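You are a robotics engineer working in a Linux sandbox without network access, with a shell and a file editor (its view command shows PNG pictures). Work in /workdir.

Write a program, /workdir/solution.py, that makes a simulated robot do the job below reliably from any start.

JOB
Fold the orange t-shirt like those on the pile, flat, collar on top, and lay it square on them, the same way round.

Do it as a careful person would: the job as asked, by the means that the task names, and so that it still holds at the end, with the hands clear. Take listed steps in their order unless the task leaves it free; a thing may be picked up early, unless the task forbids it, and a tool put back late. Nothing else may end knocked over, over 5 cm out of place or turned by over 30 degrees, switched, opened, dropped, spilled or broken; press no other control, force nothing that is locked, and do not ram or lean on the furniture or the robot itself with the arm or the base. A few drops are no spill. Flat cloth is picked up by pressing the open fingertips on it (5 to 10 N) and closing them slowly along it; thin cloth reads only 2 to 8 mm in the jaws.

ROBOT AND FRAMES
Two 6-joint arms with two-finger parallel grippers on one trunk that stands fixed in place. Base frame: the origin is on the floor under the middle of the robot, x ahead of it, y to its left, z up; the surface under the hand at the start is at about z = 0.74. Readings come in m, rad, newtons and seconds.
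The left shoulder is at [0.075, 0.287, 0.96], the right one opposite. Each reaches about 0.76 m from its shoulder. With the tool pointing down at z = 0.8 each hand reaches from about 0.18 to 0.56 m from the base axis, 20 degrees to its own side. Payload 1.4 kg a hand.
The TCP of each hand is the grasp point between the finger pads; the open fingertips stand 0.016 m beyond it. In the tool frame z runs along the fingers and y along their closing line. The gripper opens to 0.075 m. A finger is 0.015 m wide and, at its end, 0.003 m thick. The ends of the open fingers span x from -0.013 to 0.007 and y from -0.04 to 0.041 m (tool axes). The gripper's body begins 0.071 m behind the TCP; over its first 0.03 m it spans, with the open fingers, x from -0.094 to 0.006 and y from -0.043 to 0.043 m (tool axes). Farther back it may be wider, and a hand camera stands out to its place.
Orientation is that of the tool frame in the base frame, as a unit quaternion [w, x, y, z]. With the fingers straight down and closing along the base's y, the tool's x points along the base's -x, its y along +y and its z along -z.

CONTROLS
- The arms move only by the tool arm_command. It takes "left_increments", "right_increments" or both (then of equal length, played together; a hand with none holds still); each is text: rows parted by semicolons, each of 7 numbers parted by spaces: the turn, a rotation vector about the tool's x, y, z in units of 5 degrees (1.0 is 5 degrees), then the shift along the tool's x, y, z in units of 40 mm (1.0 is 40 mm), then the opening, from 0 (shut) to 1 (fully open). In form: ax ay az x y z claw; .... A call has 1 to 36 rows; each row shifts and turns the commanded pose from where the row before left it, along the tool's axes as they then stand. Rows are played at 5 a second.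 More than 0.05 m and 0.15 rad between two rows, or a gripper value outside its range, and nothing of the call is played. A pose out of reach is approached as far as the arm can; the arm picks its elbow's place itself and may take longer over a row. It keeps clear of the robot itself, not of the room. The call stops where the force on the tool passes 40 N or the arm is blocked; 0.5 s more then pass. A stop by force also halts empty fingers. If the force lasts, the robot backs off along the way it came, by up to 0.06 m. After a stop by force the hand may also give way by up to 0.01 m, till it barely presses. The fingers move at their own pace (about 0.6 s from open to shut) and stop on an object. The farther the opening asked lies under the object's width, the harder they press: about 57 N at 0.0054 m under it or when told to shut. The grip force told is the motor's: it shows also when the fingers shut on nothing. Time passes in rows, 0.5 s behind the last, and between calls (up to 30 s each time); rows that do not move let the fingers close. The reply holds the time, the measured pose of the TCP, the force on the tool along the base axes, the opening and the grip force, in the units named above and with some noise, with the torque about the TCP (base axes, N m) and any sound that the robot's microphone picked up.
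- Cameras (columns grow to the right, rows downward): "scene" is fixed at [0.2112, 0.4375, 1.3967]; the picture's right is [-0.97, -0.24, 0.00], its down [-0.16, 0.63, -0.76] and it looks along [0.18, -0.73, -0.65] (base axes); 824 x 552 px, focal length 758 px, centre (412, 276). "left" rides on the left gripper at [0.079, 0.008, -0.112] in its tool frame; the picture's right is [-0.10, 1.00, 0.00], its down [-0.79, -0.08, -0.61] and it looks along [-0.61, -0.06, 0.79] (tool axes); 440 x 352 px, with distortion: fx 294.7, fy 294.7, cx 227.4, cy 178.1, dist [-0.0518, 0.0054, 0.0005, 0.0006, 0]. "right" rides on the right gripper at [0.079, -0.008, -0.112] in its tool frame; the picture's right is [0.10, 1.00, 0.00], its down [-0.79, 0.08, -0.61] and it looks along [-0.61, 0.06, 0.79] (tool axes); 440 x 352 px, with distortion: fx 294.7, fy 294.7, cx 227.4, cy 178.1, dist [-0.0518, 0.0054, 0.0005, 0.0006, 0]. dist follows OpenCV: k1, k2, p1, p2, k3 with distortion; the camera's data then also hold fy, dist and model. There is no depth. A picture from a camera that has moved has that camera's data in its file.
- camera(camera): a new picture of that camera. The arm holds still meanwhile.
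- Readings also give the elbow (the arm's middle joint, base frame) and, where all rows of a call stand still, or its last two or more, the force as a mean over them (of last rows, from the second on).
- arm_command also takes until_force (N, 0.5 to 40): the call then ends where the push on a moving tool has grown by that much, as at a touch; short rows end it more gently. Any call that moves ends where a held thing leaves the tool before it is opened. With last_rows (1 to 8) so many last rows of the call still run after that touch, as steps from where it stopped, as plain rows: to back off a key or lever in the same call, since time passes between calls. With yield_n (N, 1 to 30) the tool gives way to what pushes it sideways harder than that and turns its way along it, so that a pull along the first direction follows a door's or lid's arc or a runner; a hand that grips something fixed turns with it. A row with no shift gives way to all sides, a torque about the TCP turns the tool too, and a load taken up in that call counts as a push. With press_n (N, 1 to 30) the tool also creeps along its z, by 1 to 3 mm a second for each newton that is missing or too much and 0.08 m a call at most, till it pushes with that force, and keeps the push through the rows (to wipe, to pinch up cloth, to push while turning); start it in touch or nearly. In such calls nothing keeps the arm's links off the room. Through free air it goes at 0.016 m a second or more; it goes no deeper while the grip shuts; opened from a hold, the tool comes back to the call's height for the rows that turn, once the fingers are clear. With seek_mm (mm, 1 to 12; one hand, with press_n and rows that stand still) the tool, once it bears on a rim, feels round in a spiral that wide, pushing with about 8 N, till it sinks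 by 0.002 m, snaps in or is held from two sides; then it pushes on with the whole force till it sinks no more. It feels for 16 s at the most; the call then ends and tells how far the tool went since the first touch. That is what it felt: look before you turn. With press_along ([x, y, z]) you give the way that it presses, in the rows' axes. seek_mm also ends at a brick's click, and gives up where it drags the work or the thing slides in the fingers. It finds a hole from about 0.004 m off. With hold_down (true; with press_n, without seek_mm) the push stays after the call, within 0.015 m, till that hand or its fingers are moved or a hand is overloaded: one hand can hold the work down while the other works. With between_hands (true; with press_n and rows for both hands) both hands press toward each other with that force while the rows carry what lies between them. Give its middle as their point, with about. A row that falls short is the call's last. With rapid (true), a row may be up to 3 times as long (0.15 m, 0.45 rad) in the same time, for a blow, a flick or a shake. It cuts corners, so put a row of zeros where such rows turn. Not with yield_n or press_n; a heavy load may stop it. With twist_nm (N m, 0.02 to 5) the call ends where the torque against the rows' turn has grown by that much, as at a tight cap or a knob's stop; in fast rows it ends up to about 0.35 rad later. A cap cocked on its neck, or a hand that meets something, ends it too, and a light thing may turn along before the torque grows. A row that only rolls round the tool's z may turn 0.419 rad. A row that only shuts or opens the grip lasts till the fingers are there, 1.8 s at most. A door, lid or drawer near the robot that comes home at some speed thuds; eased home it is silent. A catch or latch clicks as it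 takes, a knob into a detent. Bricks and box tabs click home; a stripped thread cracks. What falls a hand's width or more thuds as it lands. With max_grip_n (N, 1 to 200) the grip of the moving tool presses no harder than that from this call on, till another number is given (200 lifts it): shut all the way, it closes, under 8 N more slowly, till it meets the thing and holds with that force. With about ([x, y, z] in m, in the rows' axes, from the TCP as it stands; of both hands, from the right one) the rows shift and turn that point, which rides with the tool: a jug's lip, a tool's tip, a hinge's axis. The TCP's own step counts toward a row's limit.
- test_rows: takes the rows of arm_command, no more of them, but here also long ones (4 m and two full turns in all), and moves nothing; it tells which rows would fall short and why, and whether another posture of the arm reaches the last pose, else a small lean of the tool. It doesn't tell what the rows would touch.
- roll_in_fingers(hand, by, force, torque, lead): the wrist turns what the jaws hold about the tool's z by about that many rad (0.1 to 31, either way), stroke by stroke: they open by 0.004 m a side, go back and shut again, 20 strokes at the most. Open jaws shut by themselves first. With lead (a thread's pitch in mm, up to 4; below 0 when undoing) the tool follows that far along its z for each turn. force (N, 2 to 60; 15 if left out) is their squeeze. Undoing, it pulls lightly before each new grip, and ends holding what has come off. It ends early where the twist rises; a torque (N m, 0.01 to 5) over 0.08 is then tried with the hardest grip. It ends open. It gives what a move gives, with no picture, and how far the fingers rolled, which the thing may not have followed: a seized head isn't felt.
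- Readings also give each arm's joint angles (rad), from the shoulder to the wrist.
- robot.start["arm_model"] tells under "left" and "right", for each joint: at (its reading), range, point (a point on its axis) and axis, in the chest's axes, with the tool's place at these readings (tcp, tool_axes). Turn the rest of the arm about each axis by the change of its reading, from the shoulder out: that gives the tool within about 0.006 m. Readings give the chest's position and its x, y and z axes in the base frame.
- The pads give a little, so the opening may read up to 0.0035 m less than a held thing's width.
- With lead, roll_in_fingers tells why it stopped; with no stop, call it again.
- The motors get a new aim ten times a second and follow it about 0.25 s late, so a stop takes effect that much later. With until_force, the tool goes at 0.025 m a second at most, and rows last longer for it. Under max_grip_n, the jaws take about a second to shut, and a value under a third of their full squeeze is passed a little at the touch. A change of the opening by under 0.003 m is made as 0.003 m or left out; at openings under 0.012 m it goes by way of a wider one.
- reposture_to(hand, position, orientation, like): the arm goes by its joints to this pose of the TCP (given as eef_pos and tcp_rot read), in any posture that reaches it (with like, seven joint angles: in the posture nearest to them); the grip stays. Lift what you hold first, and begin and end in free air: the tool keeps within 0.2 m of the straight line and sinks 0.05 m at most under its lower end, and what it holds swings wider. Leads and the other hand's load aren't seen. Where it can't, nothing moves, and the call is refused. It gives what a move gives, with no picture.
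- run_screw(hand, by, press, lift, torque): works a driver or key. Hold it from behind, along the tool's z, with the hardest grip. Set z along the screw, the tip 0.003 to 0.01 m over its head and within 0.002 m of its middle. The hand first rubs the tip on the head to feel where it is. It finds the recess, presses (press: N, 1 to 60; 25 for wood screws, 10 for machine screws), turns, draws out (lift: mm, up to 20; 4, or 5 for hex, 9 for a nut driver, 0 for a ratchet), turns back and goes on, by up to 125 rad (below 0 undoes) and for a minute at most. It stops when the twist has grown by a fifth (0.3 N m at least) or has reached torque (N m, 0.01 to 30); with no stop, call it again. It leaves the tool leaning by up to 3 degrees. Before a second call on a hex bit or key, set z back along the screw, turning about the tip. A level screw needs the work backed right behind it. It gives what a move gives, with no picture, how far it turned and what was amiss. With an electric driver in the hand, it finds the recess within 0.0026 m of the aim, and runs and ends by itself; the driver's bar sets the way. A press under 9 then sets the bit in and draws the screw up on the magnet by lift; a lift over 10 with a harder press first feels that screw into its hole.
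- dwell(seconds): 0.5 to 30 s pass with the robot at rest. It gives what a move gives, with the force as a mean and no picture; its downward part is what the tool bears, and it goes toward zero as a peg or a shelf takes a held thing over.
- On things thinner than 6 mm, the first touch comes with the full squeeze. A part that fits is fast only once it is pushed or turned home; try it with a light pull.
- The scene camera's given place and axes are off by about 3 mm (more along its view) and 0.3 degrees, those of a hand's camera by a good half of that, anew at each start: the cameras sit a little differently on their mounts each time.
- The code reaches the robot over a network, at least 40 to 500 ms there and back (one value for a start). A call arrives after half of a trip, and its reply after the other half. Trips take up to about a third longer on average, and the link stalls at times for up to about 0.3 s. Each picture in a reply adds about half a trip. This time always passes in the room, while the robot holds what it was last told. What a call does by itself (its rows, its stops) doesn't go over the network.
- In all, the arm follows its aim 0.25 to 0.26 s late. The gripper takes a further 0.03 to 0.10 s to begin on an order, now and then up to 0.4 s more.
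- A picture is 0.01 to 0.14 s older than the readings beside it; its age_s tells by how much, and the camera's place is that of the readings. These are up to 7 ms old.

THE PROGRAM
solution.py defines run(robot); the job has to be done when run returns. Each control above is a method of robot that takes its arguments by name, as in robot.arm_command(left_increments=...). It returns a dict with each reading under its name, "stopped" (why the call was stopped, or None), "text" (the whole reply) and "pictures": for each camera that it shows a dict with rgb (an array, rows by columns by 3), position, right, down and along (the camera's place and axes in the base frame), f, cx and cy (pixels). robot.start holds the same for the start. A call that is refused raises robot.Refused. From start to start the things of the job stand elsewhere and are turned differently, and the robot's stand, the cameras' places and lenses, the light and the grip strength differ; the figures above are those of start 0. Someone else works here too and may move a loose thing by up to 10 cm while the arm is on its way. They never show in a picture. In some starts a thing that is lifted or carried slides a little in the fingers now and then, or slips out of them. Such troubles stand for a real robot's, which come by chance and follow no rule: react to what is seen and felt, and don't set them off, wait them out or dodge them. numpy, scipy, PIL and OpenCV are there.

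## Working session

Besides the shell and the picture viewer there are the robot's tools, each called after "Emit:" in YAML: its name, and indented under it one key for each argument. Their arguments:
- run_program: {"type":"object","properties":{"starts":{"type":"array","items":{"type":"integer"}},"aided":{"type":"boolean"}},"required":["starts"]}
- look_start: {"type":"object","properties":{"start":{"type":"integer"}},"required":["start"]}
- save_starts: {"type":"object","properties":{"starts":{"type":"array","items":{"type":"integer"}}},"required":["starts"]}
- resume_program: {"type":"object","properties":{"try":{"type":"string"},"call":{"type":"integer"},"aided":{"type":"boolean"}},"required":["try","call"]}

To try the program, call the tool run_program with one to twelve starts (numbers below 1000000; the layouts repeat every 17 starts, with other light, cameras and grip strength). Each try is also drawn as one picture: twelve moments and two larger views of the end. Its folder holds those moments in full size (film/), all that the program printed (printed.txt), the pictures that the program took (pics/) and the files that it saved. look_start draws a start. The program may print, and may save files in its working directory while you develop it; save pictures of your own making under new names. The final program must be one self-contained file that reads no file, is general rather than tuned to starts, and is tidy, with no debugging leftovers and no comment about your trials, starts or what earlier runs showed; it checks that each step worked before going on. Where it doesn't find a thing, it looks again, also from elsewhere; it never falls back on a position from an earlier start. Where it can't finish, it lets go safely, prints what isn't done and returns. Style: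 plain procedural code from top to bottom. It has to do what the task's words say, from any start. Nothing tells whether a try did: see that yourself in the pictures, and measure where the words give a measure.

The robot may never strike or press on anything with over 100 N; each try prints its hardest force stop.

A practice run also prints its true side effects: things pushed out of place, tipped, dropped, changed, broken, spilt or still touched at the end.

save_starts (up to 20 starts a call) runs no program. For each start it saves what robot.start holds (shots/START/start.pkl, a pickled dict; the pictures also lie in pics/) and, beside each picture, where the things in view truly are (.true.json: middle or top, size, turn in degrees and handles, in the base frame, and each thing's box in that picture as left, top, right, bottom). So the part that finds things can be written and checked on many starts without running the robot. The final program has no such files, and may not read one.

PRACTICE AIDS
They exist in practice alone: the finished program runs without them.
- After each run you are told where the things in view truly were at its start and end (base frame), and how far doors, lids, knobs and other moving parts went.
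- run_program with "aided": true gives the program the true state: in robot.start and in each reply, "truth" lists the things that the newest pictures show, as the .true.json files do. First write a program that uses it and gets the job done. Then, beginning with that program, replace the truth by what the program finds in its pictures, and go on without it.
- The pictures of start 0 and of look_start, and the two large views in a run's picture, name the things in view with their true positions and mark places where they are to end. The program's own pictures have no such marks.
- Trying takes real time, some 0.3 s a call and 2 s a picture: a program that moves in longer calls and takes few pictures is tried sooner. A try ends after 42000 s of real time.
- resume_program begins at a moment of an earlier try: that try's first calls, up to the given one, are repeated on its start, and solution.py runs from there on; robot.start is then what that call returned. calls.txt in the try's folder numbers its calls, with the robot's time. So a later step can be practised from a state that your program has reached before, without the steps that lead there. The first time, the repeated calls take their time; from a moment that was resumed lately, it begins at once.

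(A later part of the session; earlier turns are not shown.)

```bash
cd /workdir; ls; ls dev; wc -l solution.py dev/src/*; cat dev/src/d_job.py
```

```text
__pycache__
dev
pics
runs
shots
solution.py
start0
camerr.py
crop.py
e1.py
e2.py
e3.py
ed.py
env.py
fake.py
fin.py
fin2.py
final.sh
fins.py
gm_left.npy
gm_right.npy
kin.py
lb.py
lg.sh
lib.py
lib0.py
lib1.py
lib2.py
log.pkl
mk.sh
mkr.py
mkv.sh
mont.py
old
ov.py
replay.py
res
side.py
src
state.pkl
t.py
t10.py
t11.py
t12.py
t13.py
t14.py
t15.py
t16.py
t17.py
t18.py
t19.py
t2.py
t20.py
t21.py
t22.py
t23.py
t24.py
t25.py
t26.py
t27.py
t28.py
t29.py
t3.py
t30.py
t31.py
t32.py
t33.py
t34.py
t35.py
t36.py
t4.py
t40.py
t41.py
t42.py
t43.py
t44.py
t45.py
t46.py
t47.py
t48.py
t49.py
t5.py
t50.py
t51.py
t52.py
t53.py
t54.py
t55.py
t56.py
t57.py
t58.py
t59.py
t6.py
t60.py
t61.py
t62.py
t63.py
t64.py
t65.py
t66.py
t67.py
t68.py
t7.py
t70.py
t71.py
t72.py
t73.py
t74.py
t75.py
t76.py
t77.py
t78.py
t79.py
t8.py
t80.py
t81.py
t82.py
t9.py
var.sh
vis0.py
vo.sh
vp.sh
  1192 solution.py
   328 dev/src/a_arm.py
   300 dev/src/b_see.py
   115 dev/src/c_cloth.py
   473 dev/src/d_job.py
    79 dev/src/dbg.py
    35 dev/src/x50.py
    36 dev/src/x51.py
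    36 dev/src/x52.py
    27 dev/src/x53.py
    28 dev/src/x60.py
    38 dev/src/x61.py
    39 dev/src/x62.py
    12 dev/src/x63.py
    11 dev/src/x64.py
    39 dev/src/x70.py
    12 dev/src/x71.py
     5 dev/src/x72.py
     5 dev/src/x73.py
    11 dev/src/x74.py
    24 dev/src/x75.py
     3 dev/src/x76.py
     8 dev/src/x77.py
    14 dev/src/x78.py
    23 dev/src/x79.py
     7 dev/src/x80.py
    17 dev/src/x82.py
     3 dev/src/x83.py
  2920 total

# ---------------------------------------------------------------- finding the shirt and the pile

WORK_VIEWS = np.array([(0.45, -0.03), (0.39, -0.1), (0.48, 0.05)])
PILE_VIEWS = np.array([(0.43, 0.4), (0.33, 0.48), (0.52, 0.32), (0.45, 0.1)])


def find_shirt():
    """Find the flat shirt from high and low with both hands' cameras, and set the arms' readings right by it."""
    scene = make_view("scene", state["robot"].start["pictures"]["scene"])
    for target in WORK_VIEWS:
        views = []
        for hand in HANDS:
            park([OTHER[hand]])
            views.append(look_at(hand, target))
            travel({hand: (np.array([0.27, 0.07 * SIDE[hand], 0.96]), tool(0), OPEN)})
            views.append(take_view(hand))
        park()
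        frame, _ = search(votes_for(views, orange, CLOTH), SHIRT, np.arange(-180, 180, 4))
        frame, offsets, misses = calibrate(views + [scene], frame)
        note("survey", frame, [round(share_on([miss]), 2) for miss in misses])  #D
        if min(share_on([miss]) for miss in misses[:-1]) > 0.5:
            state["offsets"] = offsets
            return {"form": "flat", "frame": frame, "outline": SHIRT}
        scene = take_view("scene")
    raise Trouble("the orange t-shirt is not found lying flat")


def find_again(frame):
    """Tell how far the shirt, last seen at frame, has been folded, and where it lies."""
    for target in WORK_VIEWS:
        views = look_with_both(target)
        votes = votes_for(views, orange, CLOTH)
        found = {form: search_form(votes, form, np.degrees(frame[2]) + np.arange(-24, 25, 3)) for form in FORMS}
        note("forms", np.array([area for _, area in found.values()]))  #D
        form = max(found, key=lambda name: found[name][1])
        shirt = fit_form(views, form, np.r_[found[form][0][:3], frame[3]])
        if shirt["match"] > 0.45:
            shirt["frame"][2] += np.pi * (form == "folded")
            return shirt
    raise Trouble("the shirt is out of shape")


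def print_share(view, colour, frame, height):
    """How much of the place where a folded shirt has its print, toward the fold, is not of the shirt's colour."""
    spots = placed(np.mgrid[-0.065:-0.012:0.005, -0.015:0.016:0.005].reshape(2, -1).T, frame)
    found, shown = colour_at(view, colour, spots, height)
    return np.mean(shown & ~found)


def find_folded(colour, targets, near, raised_at):
    """Look down on one target after the other for a folded shirt, and once more if it lies not so near to the target.

    raised_at(place) tells how far above the table it would lie there. Returns None if it is not found.
    """
    for target in targets:
        for again in (False, True):
            view = look_at("left", target)
            frame, area = search_form(votes_for([view], colour, TABLE + 0.03), "folded", np.arange(-90, 90, 4))
            if area < 0.005 or again or np.linalg.norm(frame[:2] - target) < near:
                break
            target = frame[:2]
        if area > 0.02:
            raised = raised_at(frame[:2])
            fits = [fit_form([view], "folded", frame + [0, 0, k * np.pi / 2, 0], colour, raised) for k in range(4)]
            shares = [print_share(view, colour, fit["frame"], TABLE + 0.02 + raised) for fit in fits]
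            found = fits[np.argmax(shares)]
            found["frame"][2] = wrapped(found["frame"][2])
            note("folded", found["frame"], round(found["match"], 2), np.array(shares))  #D
            if found["match"] > 0.35 and max(shares) > 0.15:
                return found | {"seen at": target, "raised": raised}
    return None


def find_pile():
    targets = [state["pile"]["seen at"], *PILE_VIEWS] if "pile" in state else PILE_VIEWS
    pile = find_folded(blue, targets, 0.025, lambda place: PILE_TOP - TABLE - 0.02)
    if pile is None:
        raise Trouble("the pile is not found")
    state["pile"] = pile
    return pile


def find_folded_shirt(target):
    def raised_at(place):
        return (PILE_TOP - TABLE) * (np.linalg.norm(place - state["pile"]["frame"][:2]) < 0.12)

    shirt = find_folded(orange, [target, WORK_VIEWS[2], state["pile"]["seen at"]], 0.1, raised_at)
    if shirt is None:
        raise Trouble("the shirt is not found neatly folded")
    return shirt


def check_place(view, thing, colour, height, least):
    """Make sure that a folded shirt still fills its place in the view, and nothing else of its colour shows."""
    votes = votes_for([view], colour, height)
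    inside = (np.abs(within(GRID, thing["frame"])) < thing["outline"][2]).all(-1) & (votes != 0)
    note("place", (np.sum(inside & (votes > 0)) + 10) / (np.sum(inside | (votes > 0)) + 10))  #D
    if np.sum(inside & (votes > 0)) + 10 < least * (np.sum(inside | (votes > 0)) + 10):
        raise Trouble("a shirt is no longer where it was seen")


# ---------------------------------------------------------------- folding

# Places (along, across) by which a side can be taken, the best first.
HEM_HOLDS = [(0.014, 0.158), (0.026, 0.158), (0.038, 0.158), (0.05, 0.158)]
SLEEVE_HOLDS = [(0.376, 0.251), (0.345, 0.233), (0.4, 0.222), (0.315, 0.214), (0.42, 0.188)]


def choose_hold(hand, holds, frame, side, lean):
    """The first of these places that the hand can reach, and the pinch for it."""
    for along, across in holds:
        wish = placed([along, side * across], frame), np.degrees(frame[2]) - 90 * side
        with suppress(Trouble):
            return (along, across), plan_pinches({hand: wish}, 0.045, lean)[hand]
    raise Trouble(f"the shirt is out of the {hand} hand's reach")


def fold_side(shirt, side, goal, half_width):
    """Take a side by hem corner and cuff, draw the shirt to the goal frame, and lay that side over."""
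    far, near = HANDS[::side]
    frame, yaw = shirt["frame"], np.degrees(goal[2])
    held, grasps = {}, {}
    held[far], grasps[far] = choose_hold(far, SLEEVE_HOLDS, frame, side, 0.5)

    def arc(hand, share, at=goal, taut=0.0):
        along, across = held[hand]
        radius, angle = across - half_width - 0.0025 + TAPER[side] * (0.45 - along), np.pi * share
        inward = radius * (1 - np.cos(angle) - taut)
        landing = 0.012 if hand == near else 0.014 + 0.006 * (side < 0)
        height = TABLE + 0.008 + (landing - 0.008) * share + (0.9 if hand == near else 0.8) * radius * np.sin(angle)
        axes = grasps[hand]["axes"] if hand == far else tool(yaw, 22, yaw + 90 * side)
        return np.r_[placed([along + TAPER[side] * inward, side * (across - inward)], at), height], axes, 0.0

    fixed = (20, 20, 20)
    waiting = np.r_[placed([0.33, 0], frame)[0], 0.4 * side, 0.86], tool(0, 25), 0.045
    corner = np.r_[placed([0.014, 0.18 * side], frame), TABLE + 0.04]
    past_stand = np.maximum(corner, [0.215, -1, 0]), tool(yaw, -28), 0.045
    ready = poses_for({near: (past_stand[0] + 0.04 * UP, *past_stand[1:])}) | poses_for({far: waiting})
    travel(ready)
    move(plan({near: [past_stand] * 2}))
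    settle(near, shirt)
    held[near], grasps[near] = choose_hold(near, HEM_HOLDS[min(state["repeats"] // 2, 2):], frame, side, 3.5)
    move({near: hover(grasps[near])})
    pinch({near: grasps[near]}, 0.006)
    aside = poses_for({near: arc(near, 0.08, frame), far: goal_over(grasps[far], 0.026)}, {far: fixed})[near]
    above = poses_for({far: goal_over(grasps[far], 0.07)})[far]
    move({near: [pinch_pose(grasps[near], TABLE + 0.01, 0.0), aside],
          far: [ready[far]] * 2 + [above] + hover(grasps[far])})
    check_hold([near])
    settle(far, shirt)
    pinch({far: grasps[far]}, back=0.005)
    if np.any(goal != frame):
        move(plan({hand: [arc(hand, 0.1, frame)] + [arc(hand, 0.2, frame + f * (goal - frame), 0.08 * f)
                                                    for f in np.linspace(0, 1, 6)] for hand in held}), 0.03)
        check_hold(HANDS)
        show()  #D
        shares = np.linspace(0.3, 1, 7)
    else:
        shares = np.linspace(0, 1, 9)[1:]
    move(plan({hand: [arc(hand, share) for share in shares] for hand in held}), 0.035)
    for hand in held:
        make_up_lag(hand)
    move(plan({hand: brush_off(*arc(hand, 1)[:2], heading(yaw - 90 * side)) for hand in held}))


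def work_frame(frame):
    """Where the flat shirt is drawn to, as far as a pull on its left side can: straight ahead and near."""
    if frame[1] + 0.3 * frame[2] > -0.02:
        return frame
    nearest = placed(SHIRT[[0, -1]], frame)[:, 0].min()
    sideways = -frame[1]
    along = np.clip(max(0.225, nearest - 0.012) - frame[0], -0.6 * max(sideways, 0), 0.2 * max(sideways, 0))
    return np.array([frame[0] + along, 0, 0, frame[3]])


def fold_in_half(shirt):
    """Take the shoulders and roll the upper half low over the lower one, so that the sleeves stay inside.

    A hand that has missed its shoulder reaches farther in. The upper half is laid a little to the left, as drawing the
    shirt on to the pile will shift it back.
    """
    frame, yaw = shirt["frame"], np.degrees(shirt["frame"][2])
    depths = {hand: (0.032, 0.05, 0.058, 0.028)[state["misses"].count(hand) % 4] for hand in HANDS}
    held = {hand: shirt["outline"][corner] - [0.018, depths[hand] * SIDE[hand]] for hand, corner in zip(HANDS, (2, -3))}
    wishes = {hand: (placed(held[hand], frame), yaw + 180 + 45 * SIDE[hand]) for hand in HANDS}
    grasps = plan_pinches(wishes, 0.055, 2 * bool(state["misses"]), (2, 8, 0.5))
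    start, end, aside = held["left"][0], 0.05, shirt["outline"][-1, 1] - shirt["outline"][-3, 1] + 0.008
    way = [(start - 0.002, 0.02, 0), (start - 0.015, 0.05, 0.05), (start - 0.05, 0.075, 0.2), (start - 0.1, 0.085, 0.4),
           (start - 0.155, 0.085, 0.6), (start - 0.21, 0.085, 0.8), (start - 0.26, 0.085, 0.9),
           (end + 0.1, 0.075, 1), (end + 0.05, 0.06, 1), (end + 0.015, 0.04, 1), (end, 0.02, 1)]

    def goal(hand, along, height, turned):
        across = held[hand][1] + 0.004 * SIDE[hand] * min(1, 3 * turned) + aside * turned
        axes = tool(yaw - SIDE[hand] * (45 + 90 * turned), 40 - 25 * turned)
        return np.r_[placed([along, across], frame), TABLE + height], axes, 0.0

    travel(poses_for({hand: goal_over(grasps[hand], 0.07) for hand in HANDS}))
    move({hand: hover(grasps[hand], 0.032) for hand in HANDS})
    for hand in HANDS:
        settle(hand, shirt, 0.012)
    pinch(grasps, 0.009, 0.014)
    move({hand: [pinch_pose(grasps[hand], TABLE, 0.0)] for hand in HANDS})
    paths = plan({hand: [goal(hand, *point) for point in way]
                  + brush_off(*goal(hand, *way[-1])[:2], heading(yaw + 180 - 60 * SIDE[hand]))
                  for hand in HANDS}, smooth=4)
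    move({hand: path[:len(way)] for hand, path in paths.items()}, 0.035)
    for hand in HANDS:
        make_up_lag(hand)
    move({hand: path[len(way):] for hand, path in paths.items()})


# ---------------------------------------------------------------- moving the folded shirt

HEM_RANGE = 0.168, 0.225
UPRIGHT = {"left": (8, 4, 1)}


def slide(way, surface, lengthwise):
    """Press the left hand's open fingertips on the shirt, and lead them through (x, y, turn in rad) points.

    As far as the wrist allows, the fingertips stand side by side across the shirt, clear of its collar.
    """
    way = np.array(way)
    rolls = way[:, 2] - np.radians([bearing(point[:2] - shoulder("left")[:2]) for point in way])
    easiest, slack = -(rolls.max() + rolls.min()) / 2, max(0.0, 1.7 - np.ptp(rolls) / 2)
    yaws = np.degrees(way[:, 2] + easiest + np.clip(wrapped(2 * (lengthwise - easiest)) / 2, -slack, slack))

    def goal(k, height):
        return np.r_[way[k, :2], surface + height], tool(yaws[k]), OPEN

    travel(poses_for({"left": goal(0, 0.11)}))
    move(plan({"left": [goal(0, 0.06)] * 2}, UPRIGHT))
    make_up_lag("left")
    move(plan({"left": [goal(0, height) for height in (0.04, 0.02, 0.008, 0.002)]}, UPRIGHT))
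    move(plan({"left": [goal(k, 0.002) for k in range(1, len(way))]}, UPRIGHT), 0.025)
    move(plan({"left": [goal(-1, height) for height in (0.05, 0.11)]}, UPRIGHT))


def slide_strip(frame, farthest):
    """Slide the shirt lengthwise by its leading part, till both its hem and its shoulders are within reach."""
    far = np.clip(frame[0], HEM_RANGE[0] + 0.02, farthest - 0.011) - frame[0]
    start = placed([0.3 if far > 0 else 0.14, 0], frame)
    shift = (far + 0.008 * np.sign(far)) * heading(np.degrees(frame[2]))[:2]
    slide([np.r_[start + share * shift, 0] for share in (0, 0.5, 1)], TABLE - 0.002, frame[2])


def slide_folded(frame, goal, firmer):
    """Slide and turn the folded shirt on the table; a large turn is made where the table has room for it.

    The lower half lags in a turn, so the hand turns too far and comes back with the upper half.
    """
    angle = wrapped(goal[2] - frame[2])
    beyond = angle + np.clip(angle, -0.16, 0.16)
    points = [np.r_[frame[:2], 0], np.r_[goal[:2], beyond], np.r_[goal[:2], angle + 0.2 * (beyond - angle)]]
    if abs(angle) > np.pi / 4:
        points.insert(1, np.array([0.42, 0.02, beyond]))
    way = [points[0]]
        count = int(max(np.linalg.norm(b[:2] - a[:2]) / 0.025, abs(b[2] - a[2]) / 0.14)) + 1
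        way += list(np.linspace(a, b, count + 1)[1:])
    slide(way, TABLE - 0.003 - firmer, frame[2])


def even_up(pile):
    """Nudge the pile's right side with leaning fingers, so that its top shirt has no overhang for cloth to catch on."""
    yaw, spot = np.degrees(pile["frame"][2]), placed([0, -pile["outline"][1, 1] - 0.035], pile["frame"])
    goals = [(np.r_[spot, TABLE + height], tool(yaw - 93, 20), OPEN) for height in (0.13, 0.06, 0.008)]
    high, over, low = plan({"left": goals}, UPRIGHT)["left"]
    travel({"left": high})
    move({"left": [over] * 2})
    check_place(take_view("left"), pile, blue, PILE_TOP - 0.008, 0.45)
    piles("before")  #D
    make_up_lag("left")
    move({"left": [low] + [(low[0] + 0.025 * heading(yaw + 90), *low[1:])] * 2}, 0.008)
    note("even", within(tip_of(true_pose("left")), pile["frame"]), tip_of(true_pose("left"))[2] - TABLE, pile["outline"][1, 1])  #D
    move({"left": [low, over, high]})


def left_lying(shirt):
    """Whether a layer still shows on the table where the shirt's left edge has been picked up."""
    spots = np.mgrid[0.02:0.07:0.005, -0.032:-0.015:0.002].reshape(2, -1).T + shirt["outline"][1]
    found, _ = colour_at(take_view("left"), orange, placed(spots, shirt["frame"]), CLOTH)
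    note("lying", found.mean())  #D
    return found.mean() > 0.5


def overhangs(pile):
    """How far the held shirt has dragged the pile's top shirt along, and how far it still hangs over the pile."""
    view, half, steps = take_view("left"), pile["outline"][1, 1], np.arange(-0.035, 0.055, 0.0005)

    def edge_beyond(side, votes):
        spots = np.stack(np.meshgrid(np.arange(0, 0.051, 0.01), side * (half + steps), indexing="ij"), -1)
        where, shown = pixels_of(view, np.dstack([placed(spots, pile["frame"]), np.full(spots.shape[:2], PILE_TOP)]))
        return np.median(steps[(votes[where] * shown).cumsum(1).argmax(1)])

    held = orange(view["rgb"])
    dragged = edge_beyond(1, np.where(blue(view["rgb"]), 1, held - 1)) + 0.005
    hanging = edge_beyond(-1, 2 * held - 1) - 0.011
    note("off", "slide", round(dragged, 3), "hang", round(hanging, 3)); tell("s30", None)  #D
    return max(dragged, 0), max(hanging, 0)


def draw_on_pile(shirt, pile):
    """Pinch the edge that faces the pile, draw the shirt steeply up on to the pile and lay it down about its far edge.

    Hanging free, the shirt would fall open. The pinch lies toward the collar, or the hem's corner would get tucked
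    under; so the shirt trails the hand a little aslant. It is set right only once it lies nearly flat, when it no
    longer drags the shirt under it.
    """
    frame, place, half = shirt["frame"], pile["frame"], shirt["outline"][1, 1]
    yaw, repeats = np.degrees(place[2]), min(state["repeats"], 2)
    held = np.array([0.02, half - 0.055 - 0.002 * repeats])
    grasp = plan_pinches({"left": (placed(held, frame), np.degrees(frame[2]) - 90)}, OPEN, 4)["left"]
    start, radius = within(grasp["spot"], place), half + held[1] + 0.01
    line = held[0] - 0.015 - 0.025 * wrapped(frame[2] - place[2])

    def goal(across, height, lean=0):
        along = np.interp(across, [start[1] + 0.015, start[1] + 0.08, 0, 0.07], [start[0], line, line, held[0] - 0.001])
        return np.r_[placed([along, across], place), TABLE + height], tool(yaw, lean, yaw + 90), 0.0

    way = [(start[1] - 0.01, 0.045), (start[1] - 0.01, 0.08), (start[1] + 0.005, 0.115, 6),
           (-0.17, radius - 0.036, 12), (-0.097, radius - 0.023, 15), (-0.079, radius - 0.015, 15),
           (-0.061, radius + 0.01, 15), (-0.052, radius + 0.021, 15), (-0.037, radius + 0.021, 15),
           (-0.02, radius + 0.014, 15)]
    firm = {"left": (4, 1, 1)}
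    path = plan({"left": [goal(*point) for point in way]}, firm)["left"]
    travel(poses_for({"left": goal_over(grasp, 0.11)}))
    move({"left": hover(grasp, 0.05)})
    view = take_view("left")
    piles("after"); tell("start", None)  #D
    check_place(view, shirt, orange, TABLE + 0.012, 0.68)
    check_place(view, pile, blue, PILE_TOP - 0.008, 0.45)
    pinch({"left": grasp}, 0.065 * np.sum((grasp["spot"] - shoulder("left")[:2]) ** 2) - 0.004)
    move({"left": [pinch_pose(grasp, TABLE + 0.015, 0.0)] + path[:2] + path[1:2]}, 0.02)
    note("gap", gap_of("left"))  #D
    if gap_of("left") < 0.0055 - 0.001 * repeats or left_lying(shirt):
        move({"left": [path[0]] + [pinch_pose(grasp, TABLE + 0.015, gap) for gap in (0.0, 0.05, 0.05)]}, 0.02)
        raise Trouble("the left hand has not got all layers of the shirt")
    move({"left": path[2:5]}, 0.012)
    move({"left": path[5:]}, 0.007)
    check_hold(["left"])

    def lay(slope, drawn, lean=0):
        out, height = radius * heading(slope)[:2]
        return goal(drawn - half + out, 0.045 + height, lean)

    move(plan({"left": [lay(54, -0.009, 14), lay(48, -0.008, 11), lay(40, -0.006, 6), lay(30, -0.001)]}, firm), 0.006)
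    pile["dragged"], hanging = overhangs(pile)
    farther = min(0.002 + 0.6 * (pile["dragged"] + hanging), 0.024)
    down = [lay(18, 0.003 + 0.5 * farther), lay(8, 0.004 + farther), lay(2, 0.004 + farther)]
    move(plan({"left": down}, firm), 0.006)
    tip, axes, _ = down[-1]
    away = [(tip + 0.024 * heading(yaw + 90) + high * UP, axes, 0.052) for high in (0.004, 0.007, 0.03, 0.08)]
    move(plan({"left": away}, firm), 0.03)


def pat_flat(shirt):
    """Press down the puffed fold, and the hump that the pinch has left, with the open fingertips."""
    frame, (length, width) = shirt["frame"], shirt["outline"][2]
    spots = [(0.025 - length, across, OPEN) for across in (-0.04, 0, 0.04)]
    spots += [(along, width - 0.045, 0.03) for along in (-0.015, 0.02, 0.055)]

    def goal(along, across, gap, height):
        return np.r_[placed([along, across], frame), PILE_TOP + height], tool(np.degrees(frame[2])), gap

    heights = 0.075, 0.04, 0.016, 0.004, 0.004, 0.035, 0.075
    travel(poses_for({"left": goal(*spots[0], 0.13)}))
    move(plan({"left": [goal(*spots[0], 0.08)] * 2}, UPRIGHT))
    make_up_lag("left")
    for spot in spots:
        move(plan({"left": [goal(*spot, height) for height in heights]}, UPRIGHT))
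        if spot in (spots[2], spots[4]): tell("top")  #D


# ---------------------------------------------------------------- the job

def offset_from(frame, goal):
    """How far a frame lies off a goal: along it, across it, and in degrees."""
    return np.r_[within(frame, goal), np.degrees(wrapped(frame[2] - goal[2]))]


def attempt(step, *arguments):
    """Do a step; if it fails, let go, so that the next look tells what is left to do."""
    try:
        step(*arguments)
        state.update(repeats=0, misses=[])
    except Trouble as trouble:
        print(f"Trying again: {trouble}.")
        state["repeats"] += 1
        let_go()


def fold(shirt, half_width):
    """Fold in the left side, the right side and the upper half; a look after each step tells which is next."""
    for _ in range(10):
        state["shirt"] = shirt  #D
        frame, farthest = shirt["frame"], HEM_RANGE[1] - 0.02 * (state["repeats"] > 1)
        if shirt["form"] == "flat":
            attempt(fold_side, shirt, 1, work_frame(frame), half_width)
        elif shirt["form"] == "half":
            attempt(fold_side, shirt, -1, frame, half_width)
        elif not HEM_RANGE[0] < frame[0] < farthest:
            attempt(slide_strip, frame, farthest)
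        else:
            attempt(fold_in_half, shirt)
        shirt = find_again(frame)
        show()  #D
        if shirt["form"] == "folded":
            return shirt
    raise Trouble("the folds keep failing")


def beside(pile, table):
    """The frame next to the pile from which the shirt is drawn on to it; table holds the x of its two edges."""
    frame = np.r_[placed([0, -0.28], pile["frame"]), pile["frame"][2:]]
    corners = placed(pile["outline"], frame)[:, 0]
    shift = max(0.0, table[0] - 0.025 - corners.min()) + min(0.0, table[1] - corners.max())
    return np.r_[placed([shift / np.cos(frame[2]), 0], frame), frame[2:]]


def lay_on_pile(shirt, table):
    """Slide the folded shirt beside the pile, the same way round, and draw it on to the pile."""
    slides = 0
    for _ in range(10):
        state["shirt"] = shirt  #D
        pile = find_pile()
        goal = beside(pile, table)
        off = np.abs(offset_from(shirt["frame"], goal))
        note("stage", offset_from(shirt["frame"], goal))  #D
        if (off > np.array([0.02, 0.018, 5]) + min(slides, 2) * np.array([0.01, 0.004, 7])).any():
            attempt(slide_folded, shirt["frame"], goal, 0.002 * min(slides, 2))
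            shirt, slides = find_folded_shirt(goal[:2]), slides + 1
        else:
            attempt(draw_on_pile, shirt, pile)
            shirt = find_folded_shirt(goal[:2] if state["repeats"] else pile["seen at"])
        if shirt["raised"]:
            tell("top", None)  #D
            return shirt
    raise Trouble("the shirt does not get on to the pile")


def check_square(shirt, pile):
    """Compare the shirt's edges, size and way round with those of the shirt under it."""
    along, across, degrees = offset_from(shirt["frame"], pile["frame"])
    note("off", "pile", offset_from(shirt["frame"], pile["frame"]), shirt["outline"][2] * 2); tell("end", None)  #D
    across = max(abs(across), abs(across - pile.get("dragged", 0)))
    larger = shirt["outline"][2] - pile["outline"][2]
    worst = np.max([np.abs([along, across]) + np.abs(larger), 2 * np.abs(larger)])
    if worst > 0.025 or abs(degrees) > 12:
        raise Trouble(f"it is off by up to {100 * worst:.1f} cm and {abs(degrees):.0f} degrees")


def run(robot):
    begin(robot)
    undone = "the t-shirt is neither folded nor on the pile"
    try:
        shirt = find_shirt()
        reach = placed(SHIRT, shirt["frame"])[:, 0]
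        table = reach.min() - 0.035, reach.max() + 0.07
        half_width = np.clip(find_pile()["outline"][1, 1] - 0.003, 0.096, 0.104)
        park()
        state.update(half_width=half_width, table=table)  #D
        shirt = fold(shirt, half_width)
        undone = "the folded t-shirt does not lie square on the pile"
        attempt(even_up, find_pile())
        pat_flat(lay_on_pile(shirt, table))
        check_square(find_folded_shirt(state["pile"]["seen at"]), state["pile"])
        print("The t-shirt lies folded on the pile.")
    except (Trouble, robot.Refused) as trouble:
        print(f"Not done: {undone} ({trouble}).")
        with suppress(Trouble, robot.Refused):
            let_go()
```

```bash
cd /workdir/dev; cat src/a_arm.py src/c_cloth.py
```

```text
"""Fold the orange t-shirt and lay it square on the pile.

Both hands fold in its left side, its right side and its upper half. The left hand then evens up the pile's side,
slides the shirt beside it, turned the pile's way round, draws it on to the pile and pats it flat. A look after each
step tells what comes next.
"""
from contextlib import suppress

import cv2
import numpy as np
from scipy.linalg import block_diag
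from scipy.spatial.transform import Rotation

HANDS = ("left", "right")
SIDE = {"left": 1, "right": -1}
OTHER = {"left": "right", "right": "left"}
TABLE = 0.74
PILE_TOP = TABLE + 0.041
OPEN = 0.075
UP = np.array([0.0, 0.0, 1.0])

state = {}


class Trouble(Exception):
    """A step has failed; the text tells what is not done."""


# ---------------------------------------------------------------- geometry

def turn(vector):
    return Rotation.from_rotvec(vector).as_matrix()


def heading(degrees):
    return np.array([np.cos(np.radians(degrees)), np.sin(np.radians(degrees)), 0.0])


def bearing(vector):
    return np.degrees(np.arctan2(vector[1], vector[0]))


def wrapped(angle):
    return (angle + np.pi) % (2 * np.pi) - np.pi


def unit(vector):
    return vector / (np.linalg.norm(vector, axis=-1, keepdims=True) + 1e-12)


def tool(yaw, tilt=0.0, toward=None):
    """Fingers down and closing across the heading yaw; their tips lean by tilt toward a heading."""
    axis = heading((yaw if toward is None else toward) - 90)
    return turn(np.radians(tilt) * axis) @ turn(np.radians(yaw) * UP) @ np.diag([-1.0, 1.0, -1.0])


def placed(outline, frame):
    """An outline's points on the table for a frame (x, y, yaw in rad, scale)."""
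    c, s = np.cos(frame[2]), np.sin(frame[2])
    return frame[:2] + frame[3] * np.asarray(outline) @ np.array([[c, s], [-s, c]])


def within(points, frame):
    """Points on the table as along and across a frame."""
    return placed(np.asarray(points)[..., :2] - frame[:2], np.array([0, 0, -frame[2], 1]))


def blend(a, b, share):
    return a @ turn(share * Rotation.from_matrix(a.T @ b).as_rotvec())


# ---------------------------------------------------------------- the arms' build

UPPER_ARM, FOREARM, FOREARM_BEND = 0.264, 0.2523, 0.2409
WRIST, HAND_LENGTH, HAND_OFFSET = 0.074, 0.1664, 0.0439
# Balls that stand for the hand: x, y, z (tool axes), radius, and the way that they follow the opening.
HAND_BALLS = np.array([[x, s * y, z, radius, s * follows] for s in (-1, 1) for x, y, z, radius, follows in (
    (0.003, 0.002, 0.011, 0.01, 0.5), (-0.002, 0.018, -0.02, 0.012, 0.5), (-0.062, 0.023, -0.057, 0.008, 0.5),
    (-0.004, 0.051, -0.053, 0.014, 0), (-0.085, 0.051, -0.068, 0.012, 0))]
    + [[-0.05, 0, -0.11, 0.028, 0], [-0.046, 0, -0.17, 0.036, 0],
       [0.089, 0, -0.125, 0.012, 0], [0.028, 0, -0.115, 0.013, 0]])
FINGERTIPS = [0, 5]
SAG = np.array([0, 0.01, 0, 0.025, 0, 0])
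STAND_FRONT, STAND_TOP = 0.163, 0.864
WALL_RANGE = 0.56, 0.69


def shoulder(hand):
    return np.array([0.06, 0.3 * SIDE[hand], 0.96])


def joints(hand, position, axes):
    """Joint angles for tool poses, and how far the elbow has to stretch."""
    x, y, z = axes[..., 0], axes[..., 1], axes[..., 2]
    wrist = position - HAND_LENGTH * z - HAND_OFFSET * x - shoulder(hand)
    swing = np.arctan2(wrist[..., 1], wrist[..., 0])
    c, s = np.cos(swing), np.sin(swing)
    pitch = np.arctan2(-z[..., 2], z[..., 0] * c + z[..., 1] * s)
    yaw = np.arcsin(np.clip(z[..., 1] * c - z[..., 0] * s, -1, 1))
    back = np.stack([np.sin(pitch) * c, np.sin(pitch) * s, np.cos(pitch)], -1)
    roll = np.arctan2((y * back).sum(-1), -(x * back).sum(-1))
    out = np.hypot(wrist[..., 0], wrist[..., 1]) - 0.02 - WRIST * np.cos(pitch)
    high = wrist[..., 2] + WRIST * np.sin(pitch)
    stretch = np.hypot(out, high)
    span, rise = np.clip(stretch, 0.05, UPPER_ARM + FOREARM - 1e-6), np.arctan2(high, out)
    upper = rise + np.arccos(np.clip((UPPER_ARM ** 2 + span ** 2 - FOREARM ** 2) / (2 * UPPER_ARM * span), -1, 1))
    fore = rise - np.arccos(np.clip((FOREARM ** 2 + span ** 2 - UPPER_ARM ** 2) / (2 * FOREARM * span), -1, 1))
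    fore = fore - FOREARM_BEND
    return np.stack([swing, np.pi / 2 - upper, upper - fore, pitch + fore, yaw, roll], -1), stretch


def links_of(hand, angles):
    """The places of shoulder, elbow and wrist, the way the wrist points, and the normal of the arm's plane."""
    swing, lift, elbow, pitch = (angles[..., k, None] for k in range(4))
    out = np.cos(swing) * [1, 0, 0] + np.sin(swing) * [0, 1, 0]
    upper = np.pi / 2 - lift
    fore = upper - elbow
    ways = [np.cos(a) * out + np.sin(a) * UP for a in (upper, fore + FOREARM_BEND, fore - pitch)]
    root = shoulder(hand) + 0.02 * out
    bend = root + UPPER_ARM * ways[0]
    return root, bend, bend + FOREARM * ways[1], ways[2], np.cross(UP, out)


def tool_pose(hand, angles):
    """Tool poses for joint angles."""
    _, _, wrist, way, across = links_of(hand, angles)
    yaw, roll = angles[..., 4, None], angles[..., 5, None]
    back = np.cross(way, across)
    z = np.cos(yaw) * way + np.sin(yaw) * across
    x = -np.cos(roll) * back + np.sin(roll) * np.cross(back, z)
    return wrist + WRIST * way + HAND_LENGTH * z + HAND_OFFSET * x, np.stack([x, np.cross(z, x), z], -1)


def balls_of(hand, position, axes, gap):
    """Centres and radii of balls that fill the hand and the arm, for true poses, as the controller sees them."""
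    angles = joints(hand, position - state["local"][hand], axes)[0] - state["offsets"][hand]
    position, axes = tool_pose(hand, angles)
    local = HAND_BALLS[:, :3] + np.multiply.outer(gap, HAND_BALLS[:, 4:] * [0, 1, 0])
    root, bend, wrist, way, across = links_of(hand, angles)
    arm = [(wrist, 0.03), (wrist + WRIST * way + 0.063 * np.cross(way, across), 0.036), (bend, 0.07)]
    arm += [(bend + f * (wrist - bend), 0.045) for f in (0.25, 0.5, 0.75)]
    arm += [(bend + f * (root - bend), 0.045) for f in (0.25, 0.5)]
    centres = np.concatenate([position[..., None, :] + np.einsum("...ij,...kj->...ki", axes, local),
                              np.stack([centre for centre, _ in arm], -2)], -2)
    return centres, np.r_[HAND_BALLS[:, 3], [radius for _, radius in arm]]


def overlaps(a, b):
    """By how many metres each pair from two sets of balls is closer than it should be."""
    apart = np.linalg.norm(a[0][..., :, None, :] - b[0][..., None, :, :], axis=-1)
    return (0.018 + a[1][:, None] + b[1] - apart).reshape(*apart.shape[:-2], -1)


def shifted(hand, position, axes, offsets):
    """The pose that results when the joints stand off by these angles."""
    angles = joints(hand, position, axes)[0]
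    (p0, r0), (p1, r1) = tool_pose(hand, angles), tool_pose(hand, angles + offsets)
    return position + p1 - p0, r1 @ np.swapaxes(r0, -1, -2) @ axes


def strains(hand, position, axes, gap):
    """By how many metres true poses overstep the arm's reach, its joints' ends, the stand, table, pile and wall."""
    angles, stretch = joints(hand, position - state["local"][hand], axes)
    angles = angles - state["offsets"][hand]
    centres, radii = balls = balls_of(hand, position, axes, gap)
    front, top = centres[..., 0] - STAND_FRONT - 0.004, centres[..., 2] - STAND_TOP - 0.009
    stand = np.where((front > 0) & (top > 0), np.hypot(front, top), np.maximum(front, top))
    table = np.delete(TABLE - 0.004 + radii - centres[..., 2], FINGERTIPS, -1)
    if "pile" in state:
        beyond = np.abs(within(centres[..., :len(HAND_BALLS), :], state["pile"]["frame"])) - state["pile"]["outline"][2]
        beyond = np.concatenate([beyond, centres[..., :len(HAND_BALLS), 2:] - PILE_TOP], -1)
        clear = np.linalg.norm(np.maximum(beyond, 0), axis=-1) + np.minimum(beyond.max(-1), 0)
        wall = np.clip(state["pile"]["frame"][1] + 0.19, *WALL_RANGE)
        table = np.concatenate([table, HAND_BALLS[:, 3] - 0.004 - clear, centres[..., 1] + radii - wall], -1)
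    reach = np.stack([0.19 - stretch, stretch - 0.508, 0.2 * (-1.2 - angles[..., 1])], -1)
    return np.concatenate([reach, 0.2 * (np.abs(angles[..., 3:]) - [1.5, 1.45, 2.0]), radii - stand, table], -1), balls


def tcp_for(tip, axes, gap=0.0):
    """The TCP that puts the middle between the fingertips over tip, their lowest corner at its height."""
    lever = axes @ np.array([-0.003, 0, 0.016])
    lever[..., 2] -= 0.01 * np.abs(axes[..., 2, 0]) + (gap / 2 + 0.002) * np.abs(axes[..., 2, 1])
    return tip - lever


def tip_of(pose):
    return pose[0] - tcp_for(np.zeros(3), pose[1], pose[2])


def plan(goals, weights=None, smooth=1.0):
    """Poses for each hand's list of (tip, axes, gap) goals, turned no more than reach and room call for.

    A hand's weights tell how much a turn about the vertical, the tool's x and the tool's y is shunned.
    """
    hands, count = list(goals), max(len(path) for path in goals.values())
    tips, wanted, gaps = ({hand: np.array([path[min(k, len(path) - 1)][part] for k in range(count)])
                           for hand, path in goals.items()} for part in range(3))
    size = 3 * len(hands)

    def poses_of(turns):
        poses, shape = {}, (*turns.shape[:-1], 3, 3)
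        for k, hand in enumerate(hands):
            yaw, lean, tilt = (turn((turns[..., 3 * k + i, None] * axis).reshape(-1, 3)).reshape(shape)
                               for i, axis in enumerate((UP, [1, 0, 0], [0, 1, 0])))
            axes = yaw @ wanted[hand] @ lean @ tilt
            poses[hand] = tcp_for(tips[hand], axes, gaps[hand]), axes, gaps[hand]
        return poses

    def faults_of(turns):
        faults, balls = zip(*[strains(hand, *pose) for hand, pose in poses_of(turns).items()])
        return np.concatenate(faults + ((overlaps(*balls),) if len(balls) == 2 else ()), -1)

    prior = np.kron(np.eye(count), np.diag(np.ravel([(weights or {}).get(hand, (1, 1, 1)) for hand in hands]) ** 2))
    steps = np.kron(np.diff(np.eye(count), axis=0), np.eye(size))
    prior = prior + smooth ** 2 * steps.T @ steps
    turns = np.zeros((count, size))
    for round_ in range(45):
        faults = faults_of(turns + 1e-4 * np.eye(size + 1, size, -1)[:, None])
        softness = 0.0012 + 0.01 * 0.85 ** round_
        costs = 0.15 * np.logaddexp(0, faults / softness)
        slopes = (costs[1:] - costs[0]) / 1e-4
        normal = prior + block_diag(*np.einsum("ink,jnk->nij", slopes, slopes))
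        step = -np.linalg.solve(normal, prior @ turns.ravel() + np.einsum("ink,nk->ni", slopes, costs[0]).ravel())
        turns += 0.6 * step.reshape(count, size) / max(1, np.abs(step).max() / 0.25)
    worst = faults_of(turns).max(-1)
    if worst.max() > 0.004:
        places = ", ".join(f"{hand} hand at {tips[hand][worst.argmax()].round(2)}" for hand in hands)
        raise Trouble(f"out of reach: {places}")
    return {hand: list(zip(*poses)) for hand, poses in poses_of(turns).items()}


# ---------------------------------------------------------------- moving

def read_pose(hand):
    w, x, y, z = state["reply"][hand + "_tcp_rot"]
    return np.array(state["reply"][hand + "_eef_pos"]), Rotation.from_quat([x, y, z, w]).as_matrix()


def gap_of(hand):
    return state["reply"][hand + "_finger_gap"]


def true_pose(hand):
    position, axes = shifted(hand, *read_pose(hand), state["offsets"][hand])
    return position + state["local"][hand], axes, gap_of(hand)


def to_command(hand, pose):
    position, axes = shifted(hand, pose[0] - state["local"][hand], pose[1], -state["offsets"][hand])
    return position + state["push"][hand], axes, pose[2]


def aim_of(hand):
    """The true pose that the hand was last sent to."""
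    position, axes, gap = state["command"][hand]
    position, axes = shifted(hand, position - state["push"][hand], axes, state["offsets"][hand])
    return position + state["local"][hand], axes, gap


def rows_between(a, b, step):
    angle = Rotation.from_matrix(a[1].T @ b[1]).magnitude()
    return max(1, int(np.ceil(max(np.linalg.norm(b[0] - a[0]) / step, angle / 0.145) - 0.02)))


def move(paths, step=0.04):
    """Lead the hands through their lists of true poses (TCP, axes, gap), in step with each other."""
    length = max(len(path) for path in paths.values())
    poses = {hand: [state["command"][hand]] for hand in paths}
    for k in range(length):
        goals = {hand: to_command(hand, path[min(k, len(path) - 1)]) for hand, path in paths.items()}
        count = max(rows_between(poses[hand][-1], goals[hand], step) for hand in paths)
        for hand, b in goals.items():
            a = poses[hand][-1]
            poses[hand] += [(a[0] + (b[0] - a[0]) * f, blend(a[1], b[1], f), a[2] + (b[2] - a[2]) * f)
                            for f in np.arange(1, count + 1) / count]
    for first in range(0, len(next(iter(poses.values()))) - 1, 36):
        parts = {hand: poses[hand][first:first + 37] for hand in paths}
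        rows = {hand + "_increments": ";".join(map(row_text, part, part[1:])) for hand, part in parts.items()}
        state["command"] |= {hand: part[-1] for hand, part in parts.items()}  #D
        reply = state["reply"] = state["robot"].arm_command(**rows)
        state["command"] |= {hand: part[-1] for hand, part in parts.items()}
        short = max(np.linalg.norm(read_pose(hand)[0] - state["command"][hand][0]) for hand in paths)
        if reply["stopped"] or ("out of reach" in reply["text"] and short > 0.02):
            for hand in paths:
                state["command"][hand] = (*read_pose(hand), state["command"][hand][2])
            raise Trouble(f"the arm fell short of its way ({reply['stopped'] or 'out of reach'})")


def row_text(a, b):
    angles = np.degrees(Rotation.from_matrix(a[1].T @ b[1]).as_rotvec()) / 5
    shift = a[1].T @ (b[0] - a[0]) / 0.04
    return " ".join(f"{value:.5f}" for value in (*angles, *shift, np.clip(b[2] / OPEN, 0, 1)))


def travel(goals):
    """Take empty hands to these poses by evenly turning joints, keeping them off the table."""
    paths = {}
    for hand, goal in goals.items():
        state["local"][hand], state["push"][hand] = np.zeros(3), np.zeros(3)
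        start = aim_of(hand)
        a, b = joints(hand, *start[:2])[0], joints(hand, *goal[:2])[0]
        positions, axes = tool_pose(hand, a + (b - a) * np.linspace(0, 1, 121)[1:-1, None])
        positions[:, 2] = np.maximum(positions[:, 2], min(start[0][2], goal[0][2], 0.9))
        paths[hand] = [start] + [(p, r, goal[2]) for p, r in zip(positions, axes)] + [goal]
    keep = [0]
    for k in range(1, 120):
        if any(rows_between(path[keep[-1]], path[k + 1], 0.045) > 1 for path in paths.values()):
            keep.append(k)
    move({hand: [path[k] for k in keep[1:] + [120]] for hand, path in paths.items()}, 0.048)


def parked(hand):
    return np.array([0.3, 0.45 * SIDE[hand], 0.95]), tool(20 * SIDE[hand], 15), OPEN


def park(hands=HANDS):
    away = [hand for hand in hands if np.linalg.norm(aim_of(hand)[0] - parked(hand)[0]) > 0.03]
    if away:
        travel({hand: parked(hand) for hand in away})


def begin(robot):
    state.update(robot=robot, reply=robot.start, offsets={}, local={}, push={}, command={}, repeats=0, misses=[])
    for hand in HANDS:
        state["offsets"][hand] = SAG.copy()
        state["local"][hand], state["push"][hand] = np.zeros(3), np.zeros(3)
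        state["command"][hand] = (*read_pose(hand), min(gap_of(hand), OPEN))


# ---------------------------------------------------------------- handling cloth

def plan_pinches(wishes, gap, lean=0.0, weights=(1, 8, 0.7)):
    """Pinches of edges for (spot, inward heading) wishes: one finger stands on spot, the other one closes toward it.

    Leaning outward, the hand puts more of its push on the outer finger. A repeated step leans a little differently.
    """
    goals, lean = {}, lean + (0, -2, 2)[state["repeats"] % 3]
    for hand, (spot, inward) in wishes.items():
        easy = 0.6 * bearing(spot - shoulder(hand)[:2])
        axes = tool(easy + (inward - easy) % 180 - 90, lean, inward)
        goals[hand] = [(np.r_[spot, TABLE + height] - heading(inward) * opening / 2, axes, opening)
                       for height, opening in ((0.04, gap), (-0.005, gap), (-0.005, 0.0))]
    grasps = {}
    for hand, poses in plan(goals, dict.fromkeys(goals, weights), 20).items():
        spot, inward = wishes[hand]
        axes = poses[1][1]
        across = unit(axes[:, 1] * [1, 1, 0]) * np.sign(axes[:, 1] @ heading(inward))
        grasps[hand] = {"spot": np.array(spot), "axes": axes, "across": across, "gap": gap,
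                        "outward": unit(spot - shoulder(hand)[:2])}
        log("   pinch", hand, np.round(spot, 3), "change", round(bearing(across) - inward), "lean", np.degrees(axes[2, 1]).round(), "tilt", np.degrees(np.arcsin(axes[2, 0])).round())  #D
    return grasps


def pinch_pose(grasp, height, gap=None, back=0.0):
    gap = grasp["gap"] if gap is None else gap
    tip = np.r_[grasp["spot"] - back * grasp["outward"], height] - grasp["across"] * gap / 2
    return tcp_for(tip, grasp["axes"], gap), grasp["axes"], gap


def goal_over(grasp, height):
    return tip_of(pinch_pose(grasp, TABLE + height)), grasp["axes"], grasp["gap"]


def poses_for(goals, weights=None):
    return {hand: path[0] for hand, path in plan({hand: [goal] for hand, goal in goals.items()}, weights).items()}


def hover(grasp, height=0.026):
    return [pinch_pose(grasp, TABLE + height)] * 2


def make_up_lag(hand):
    state["push"][hand] = state["command"][hand][0] - read_pose(hand)[0]


def settle(hand, shirt, spread=0.02):
    """Close over an edge of the shirt, see by how much the hand is off the place where it is thought to be."""
    view = take_view(hand)
    edges, height = edges_of(view, orange(view["rgb"]), 3), FORMS[shirt["form"]][2]
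    near = np.linalg.norm(on_plane(edges[0], camera_pose(view), height)[0] - true_pose(hand)[0][:2], axis=1) < 0.11
    edges, outline = (edges[0][near], edges[1][near]), placed(shirt["outline"], shirt["frame"])
    error, misses = fit_edges([edges], lambda x: ([camera_pose(view, error=x)], outline),
                              np.array([0.008] * 3 + [spread, spread, 0.0005]), height, 0.03)
    note("settle", hand, (error[3:5] * 1000).round(), round(share_on(misses), 2), len(misses[0]))  #D
    if len(misses[0]) < 25 or share_on(misses) < 0.4 or np.linalg.norm(error[3:]) > 0.055 * share_on(misses):
        raise Trouble(f"the shirt's edge is not under the {hand} hand")
    state["local"][hand] = error[3:]


def pinch(grasps, press=0.005, back=0.0):
    """From hovering, press the open fingertips on the table, and shut them with the inner one staying where it is.

    The fingertips of a stretched arm creep outward under the push; they are held back by so much.
    """
    feeling = dict(grasps)
    for hand in grasps:
        make_up_lag(hand)
    move({hand: [pinch_pose(grasp, TABLE + z, None, back / 3) for z in (0.012, 0.003, -0.004)]
          for hand, grasp in grasps.items()})
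    for depth in (0.004, 0.009, 0.014, 0.019):
        for hand in list(feeling):
            height = tip_of(true_pose(hand))[2] - TABLE
            log("   touch", hand, round(height * 1000, 1), depth)  #D
            if height + depth > 0.004:
                state["local"][hand][2] += 0.001 - height
                state["push"][hand][2] = np.clip(state["push"][hand][2], -0.004, 0)
                del feeling[hand]
        if not feeling:
            break
        move({hand: [pinch_pose(grasp, TABLE - depth - 0.005, None, back / 3)] for hand, grasp in feeling.items()})
    move({hand: [pinch_pose(grasp, TABLE - press, grasp["gap"] * (1 - shut), back * min(1, 0.5 + shut))
                 for shut in np.r_[np.linspace(0, 1, 8), 1]] for hand, grasp in grasps.items()})
    for hand in grasps:
        state["push"][hand] = np.zeros(3)
    check_hold(grasps, 0.0011)


def check_hold(hands, least=0.0007):
    for hand in hands:
        if gap_of(hand) < least:
            state["misses"].append(hand)
            raise Trouble(f"the {hand} hand has no hold of the shirt")


def brush_off(tip, axes, onward):
    """Goals that let go at tip and stroke the pinched bit of cloth flat on the way out, rising clear of the stand."""
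    return [(np.maximum(tip + onward * far + UP * high, [STAND_FRONT + 0.06 if high > 0.01 else 0, -1, 0]), axes, 0.014)
            for far, high in ((0, 0), (0, 0), (0.015, 0.002), (0.03, 0.005), (0.036, 0.03), (0.036, 0.07))]


def let_go():
    """Open the hands where they are, raise those that are low, and take them aside."""
    for hand in HANDS:
        state["push"][hand] = np.zeros(3)
        position, axes, held = true_pose(hand)
        if position[2] < 0.9:
            gap, eased = max(held, 0.03), position + 0.004 * UP
            clear = np.maximum(tip_of((position, axes, gap)) + 0.09 * UP, [0.24, -1, 0])
            with suppress(Trouble):
                move({hand: [(eased, axes, held)] + [(eased, axes, gap)] * 3 + [(position + 0.03 * UP, axes, gap)]})
            with suppress(Trouble):
                move(plan({hand: [(clear, axes, gap)]}))
    park()
```

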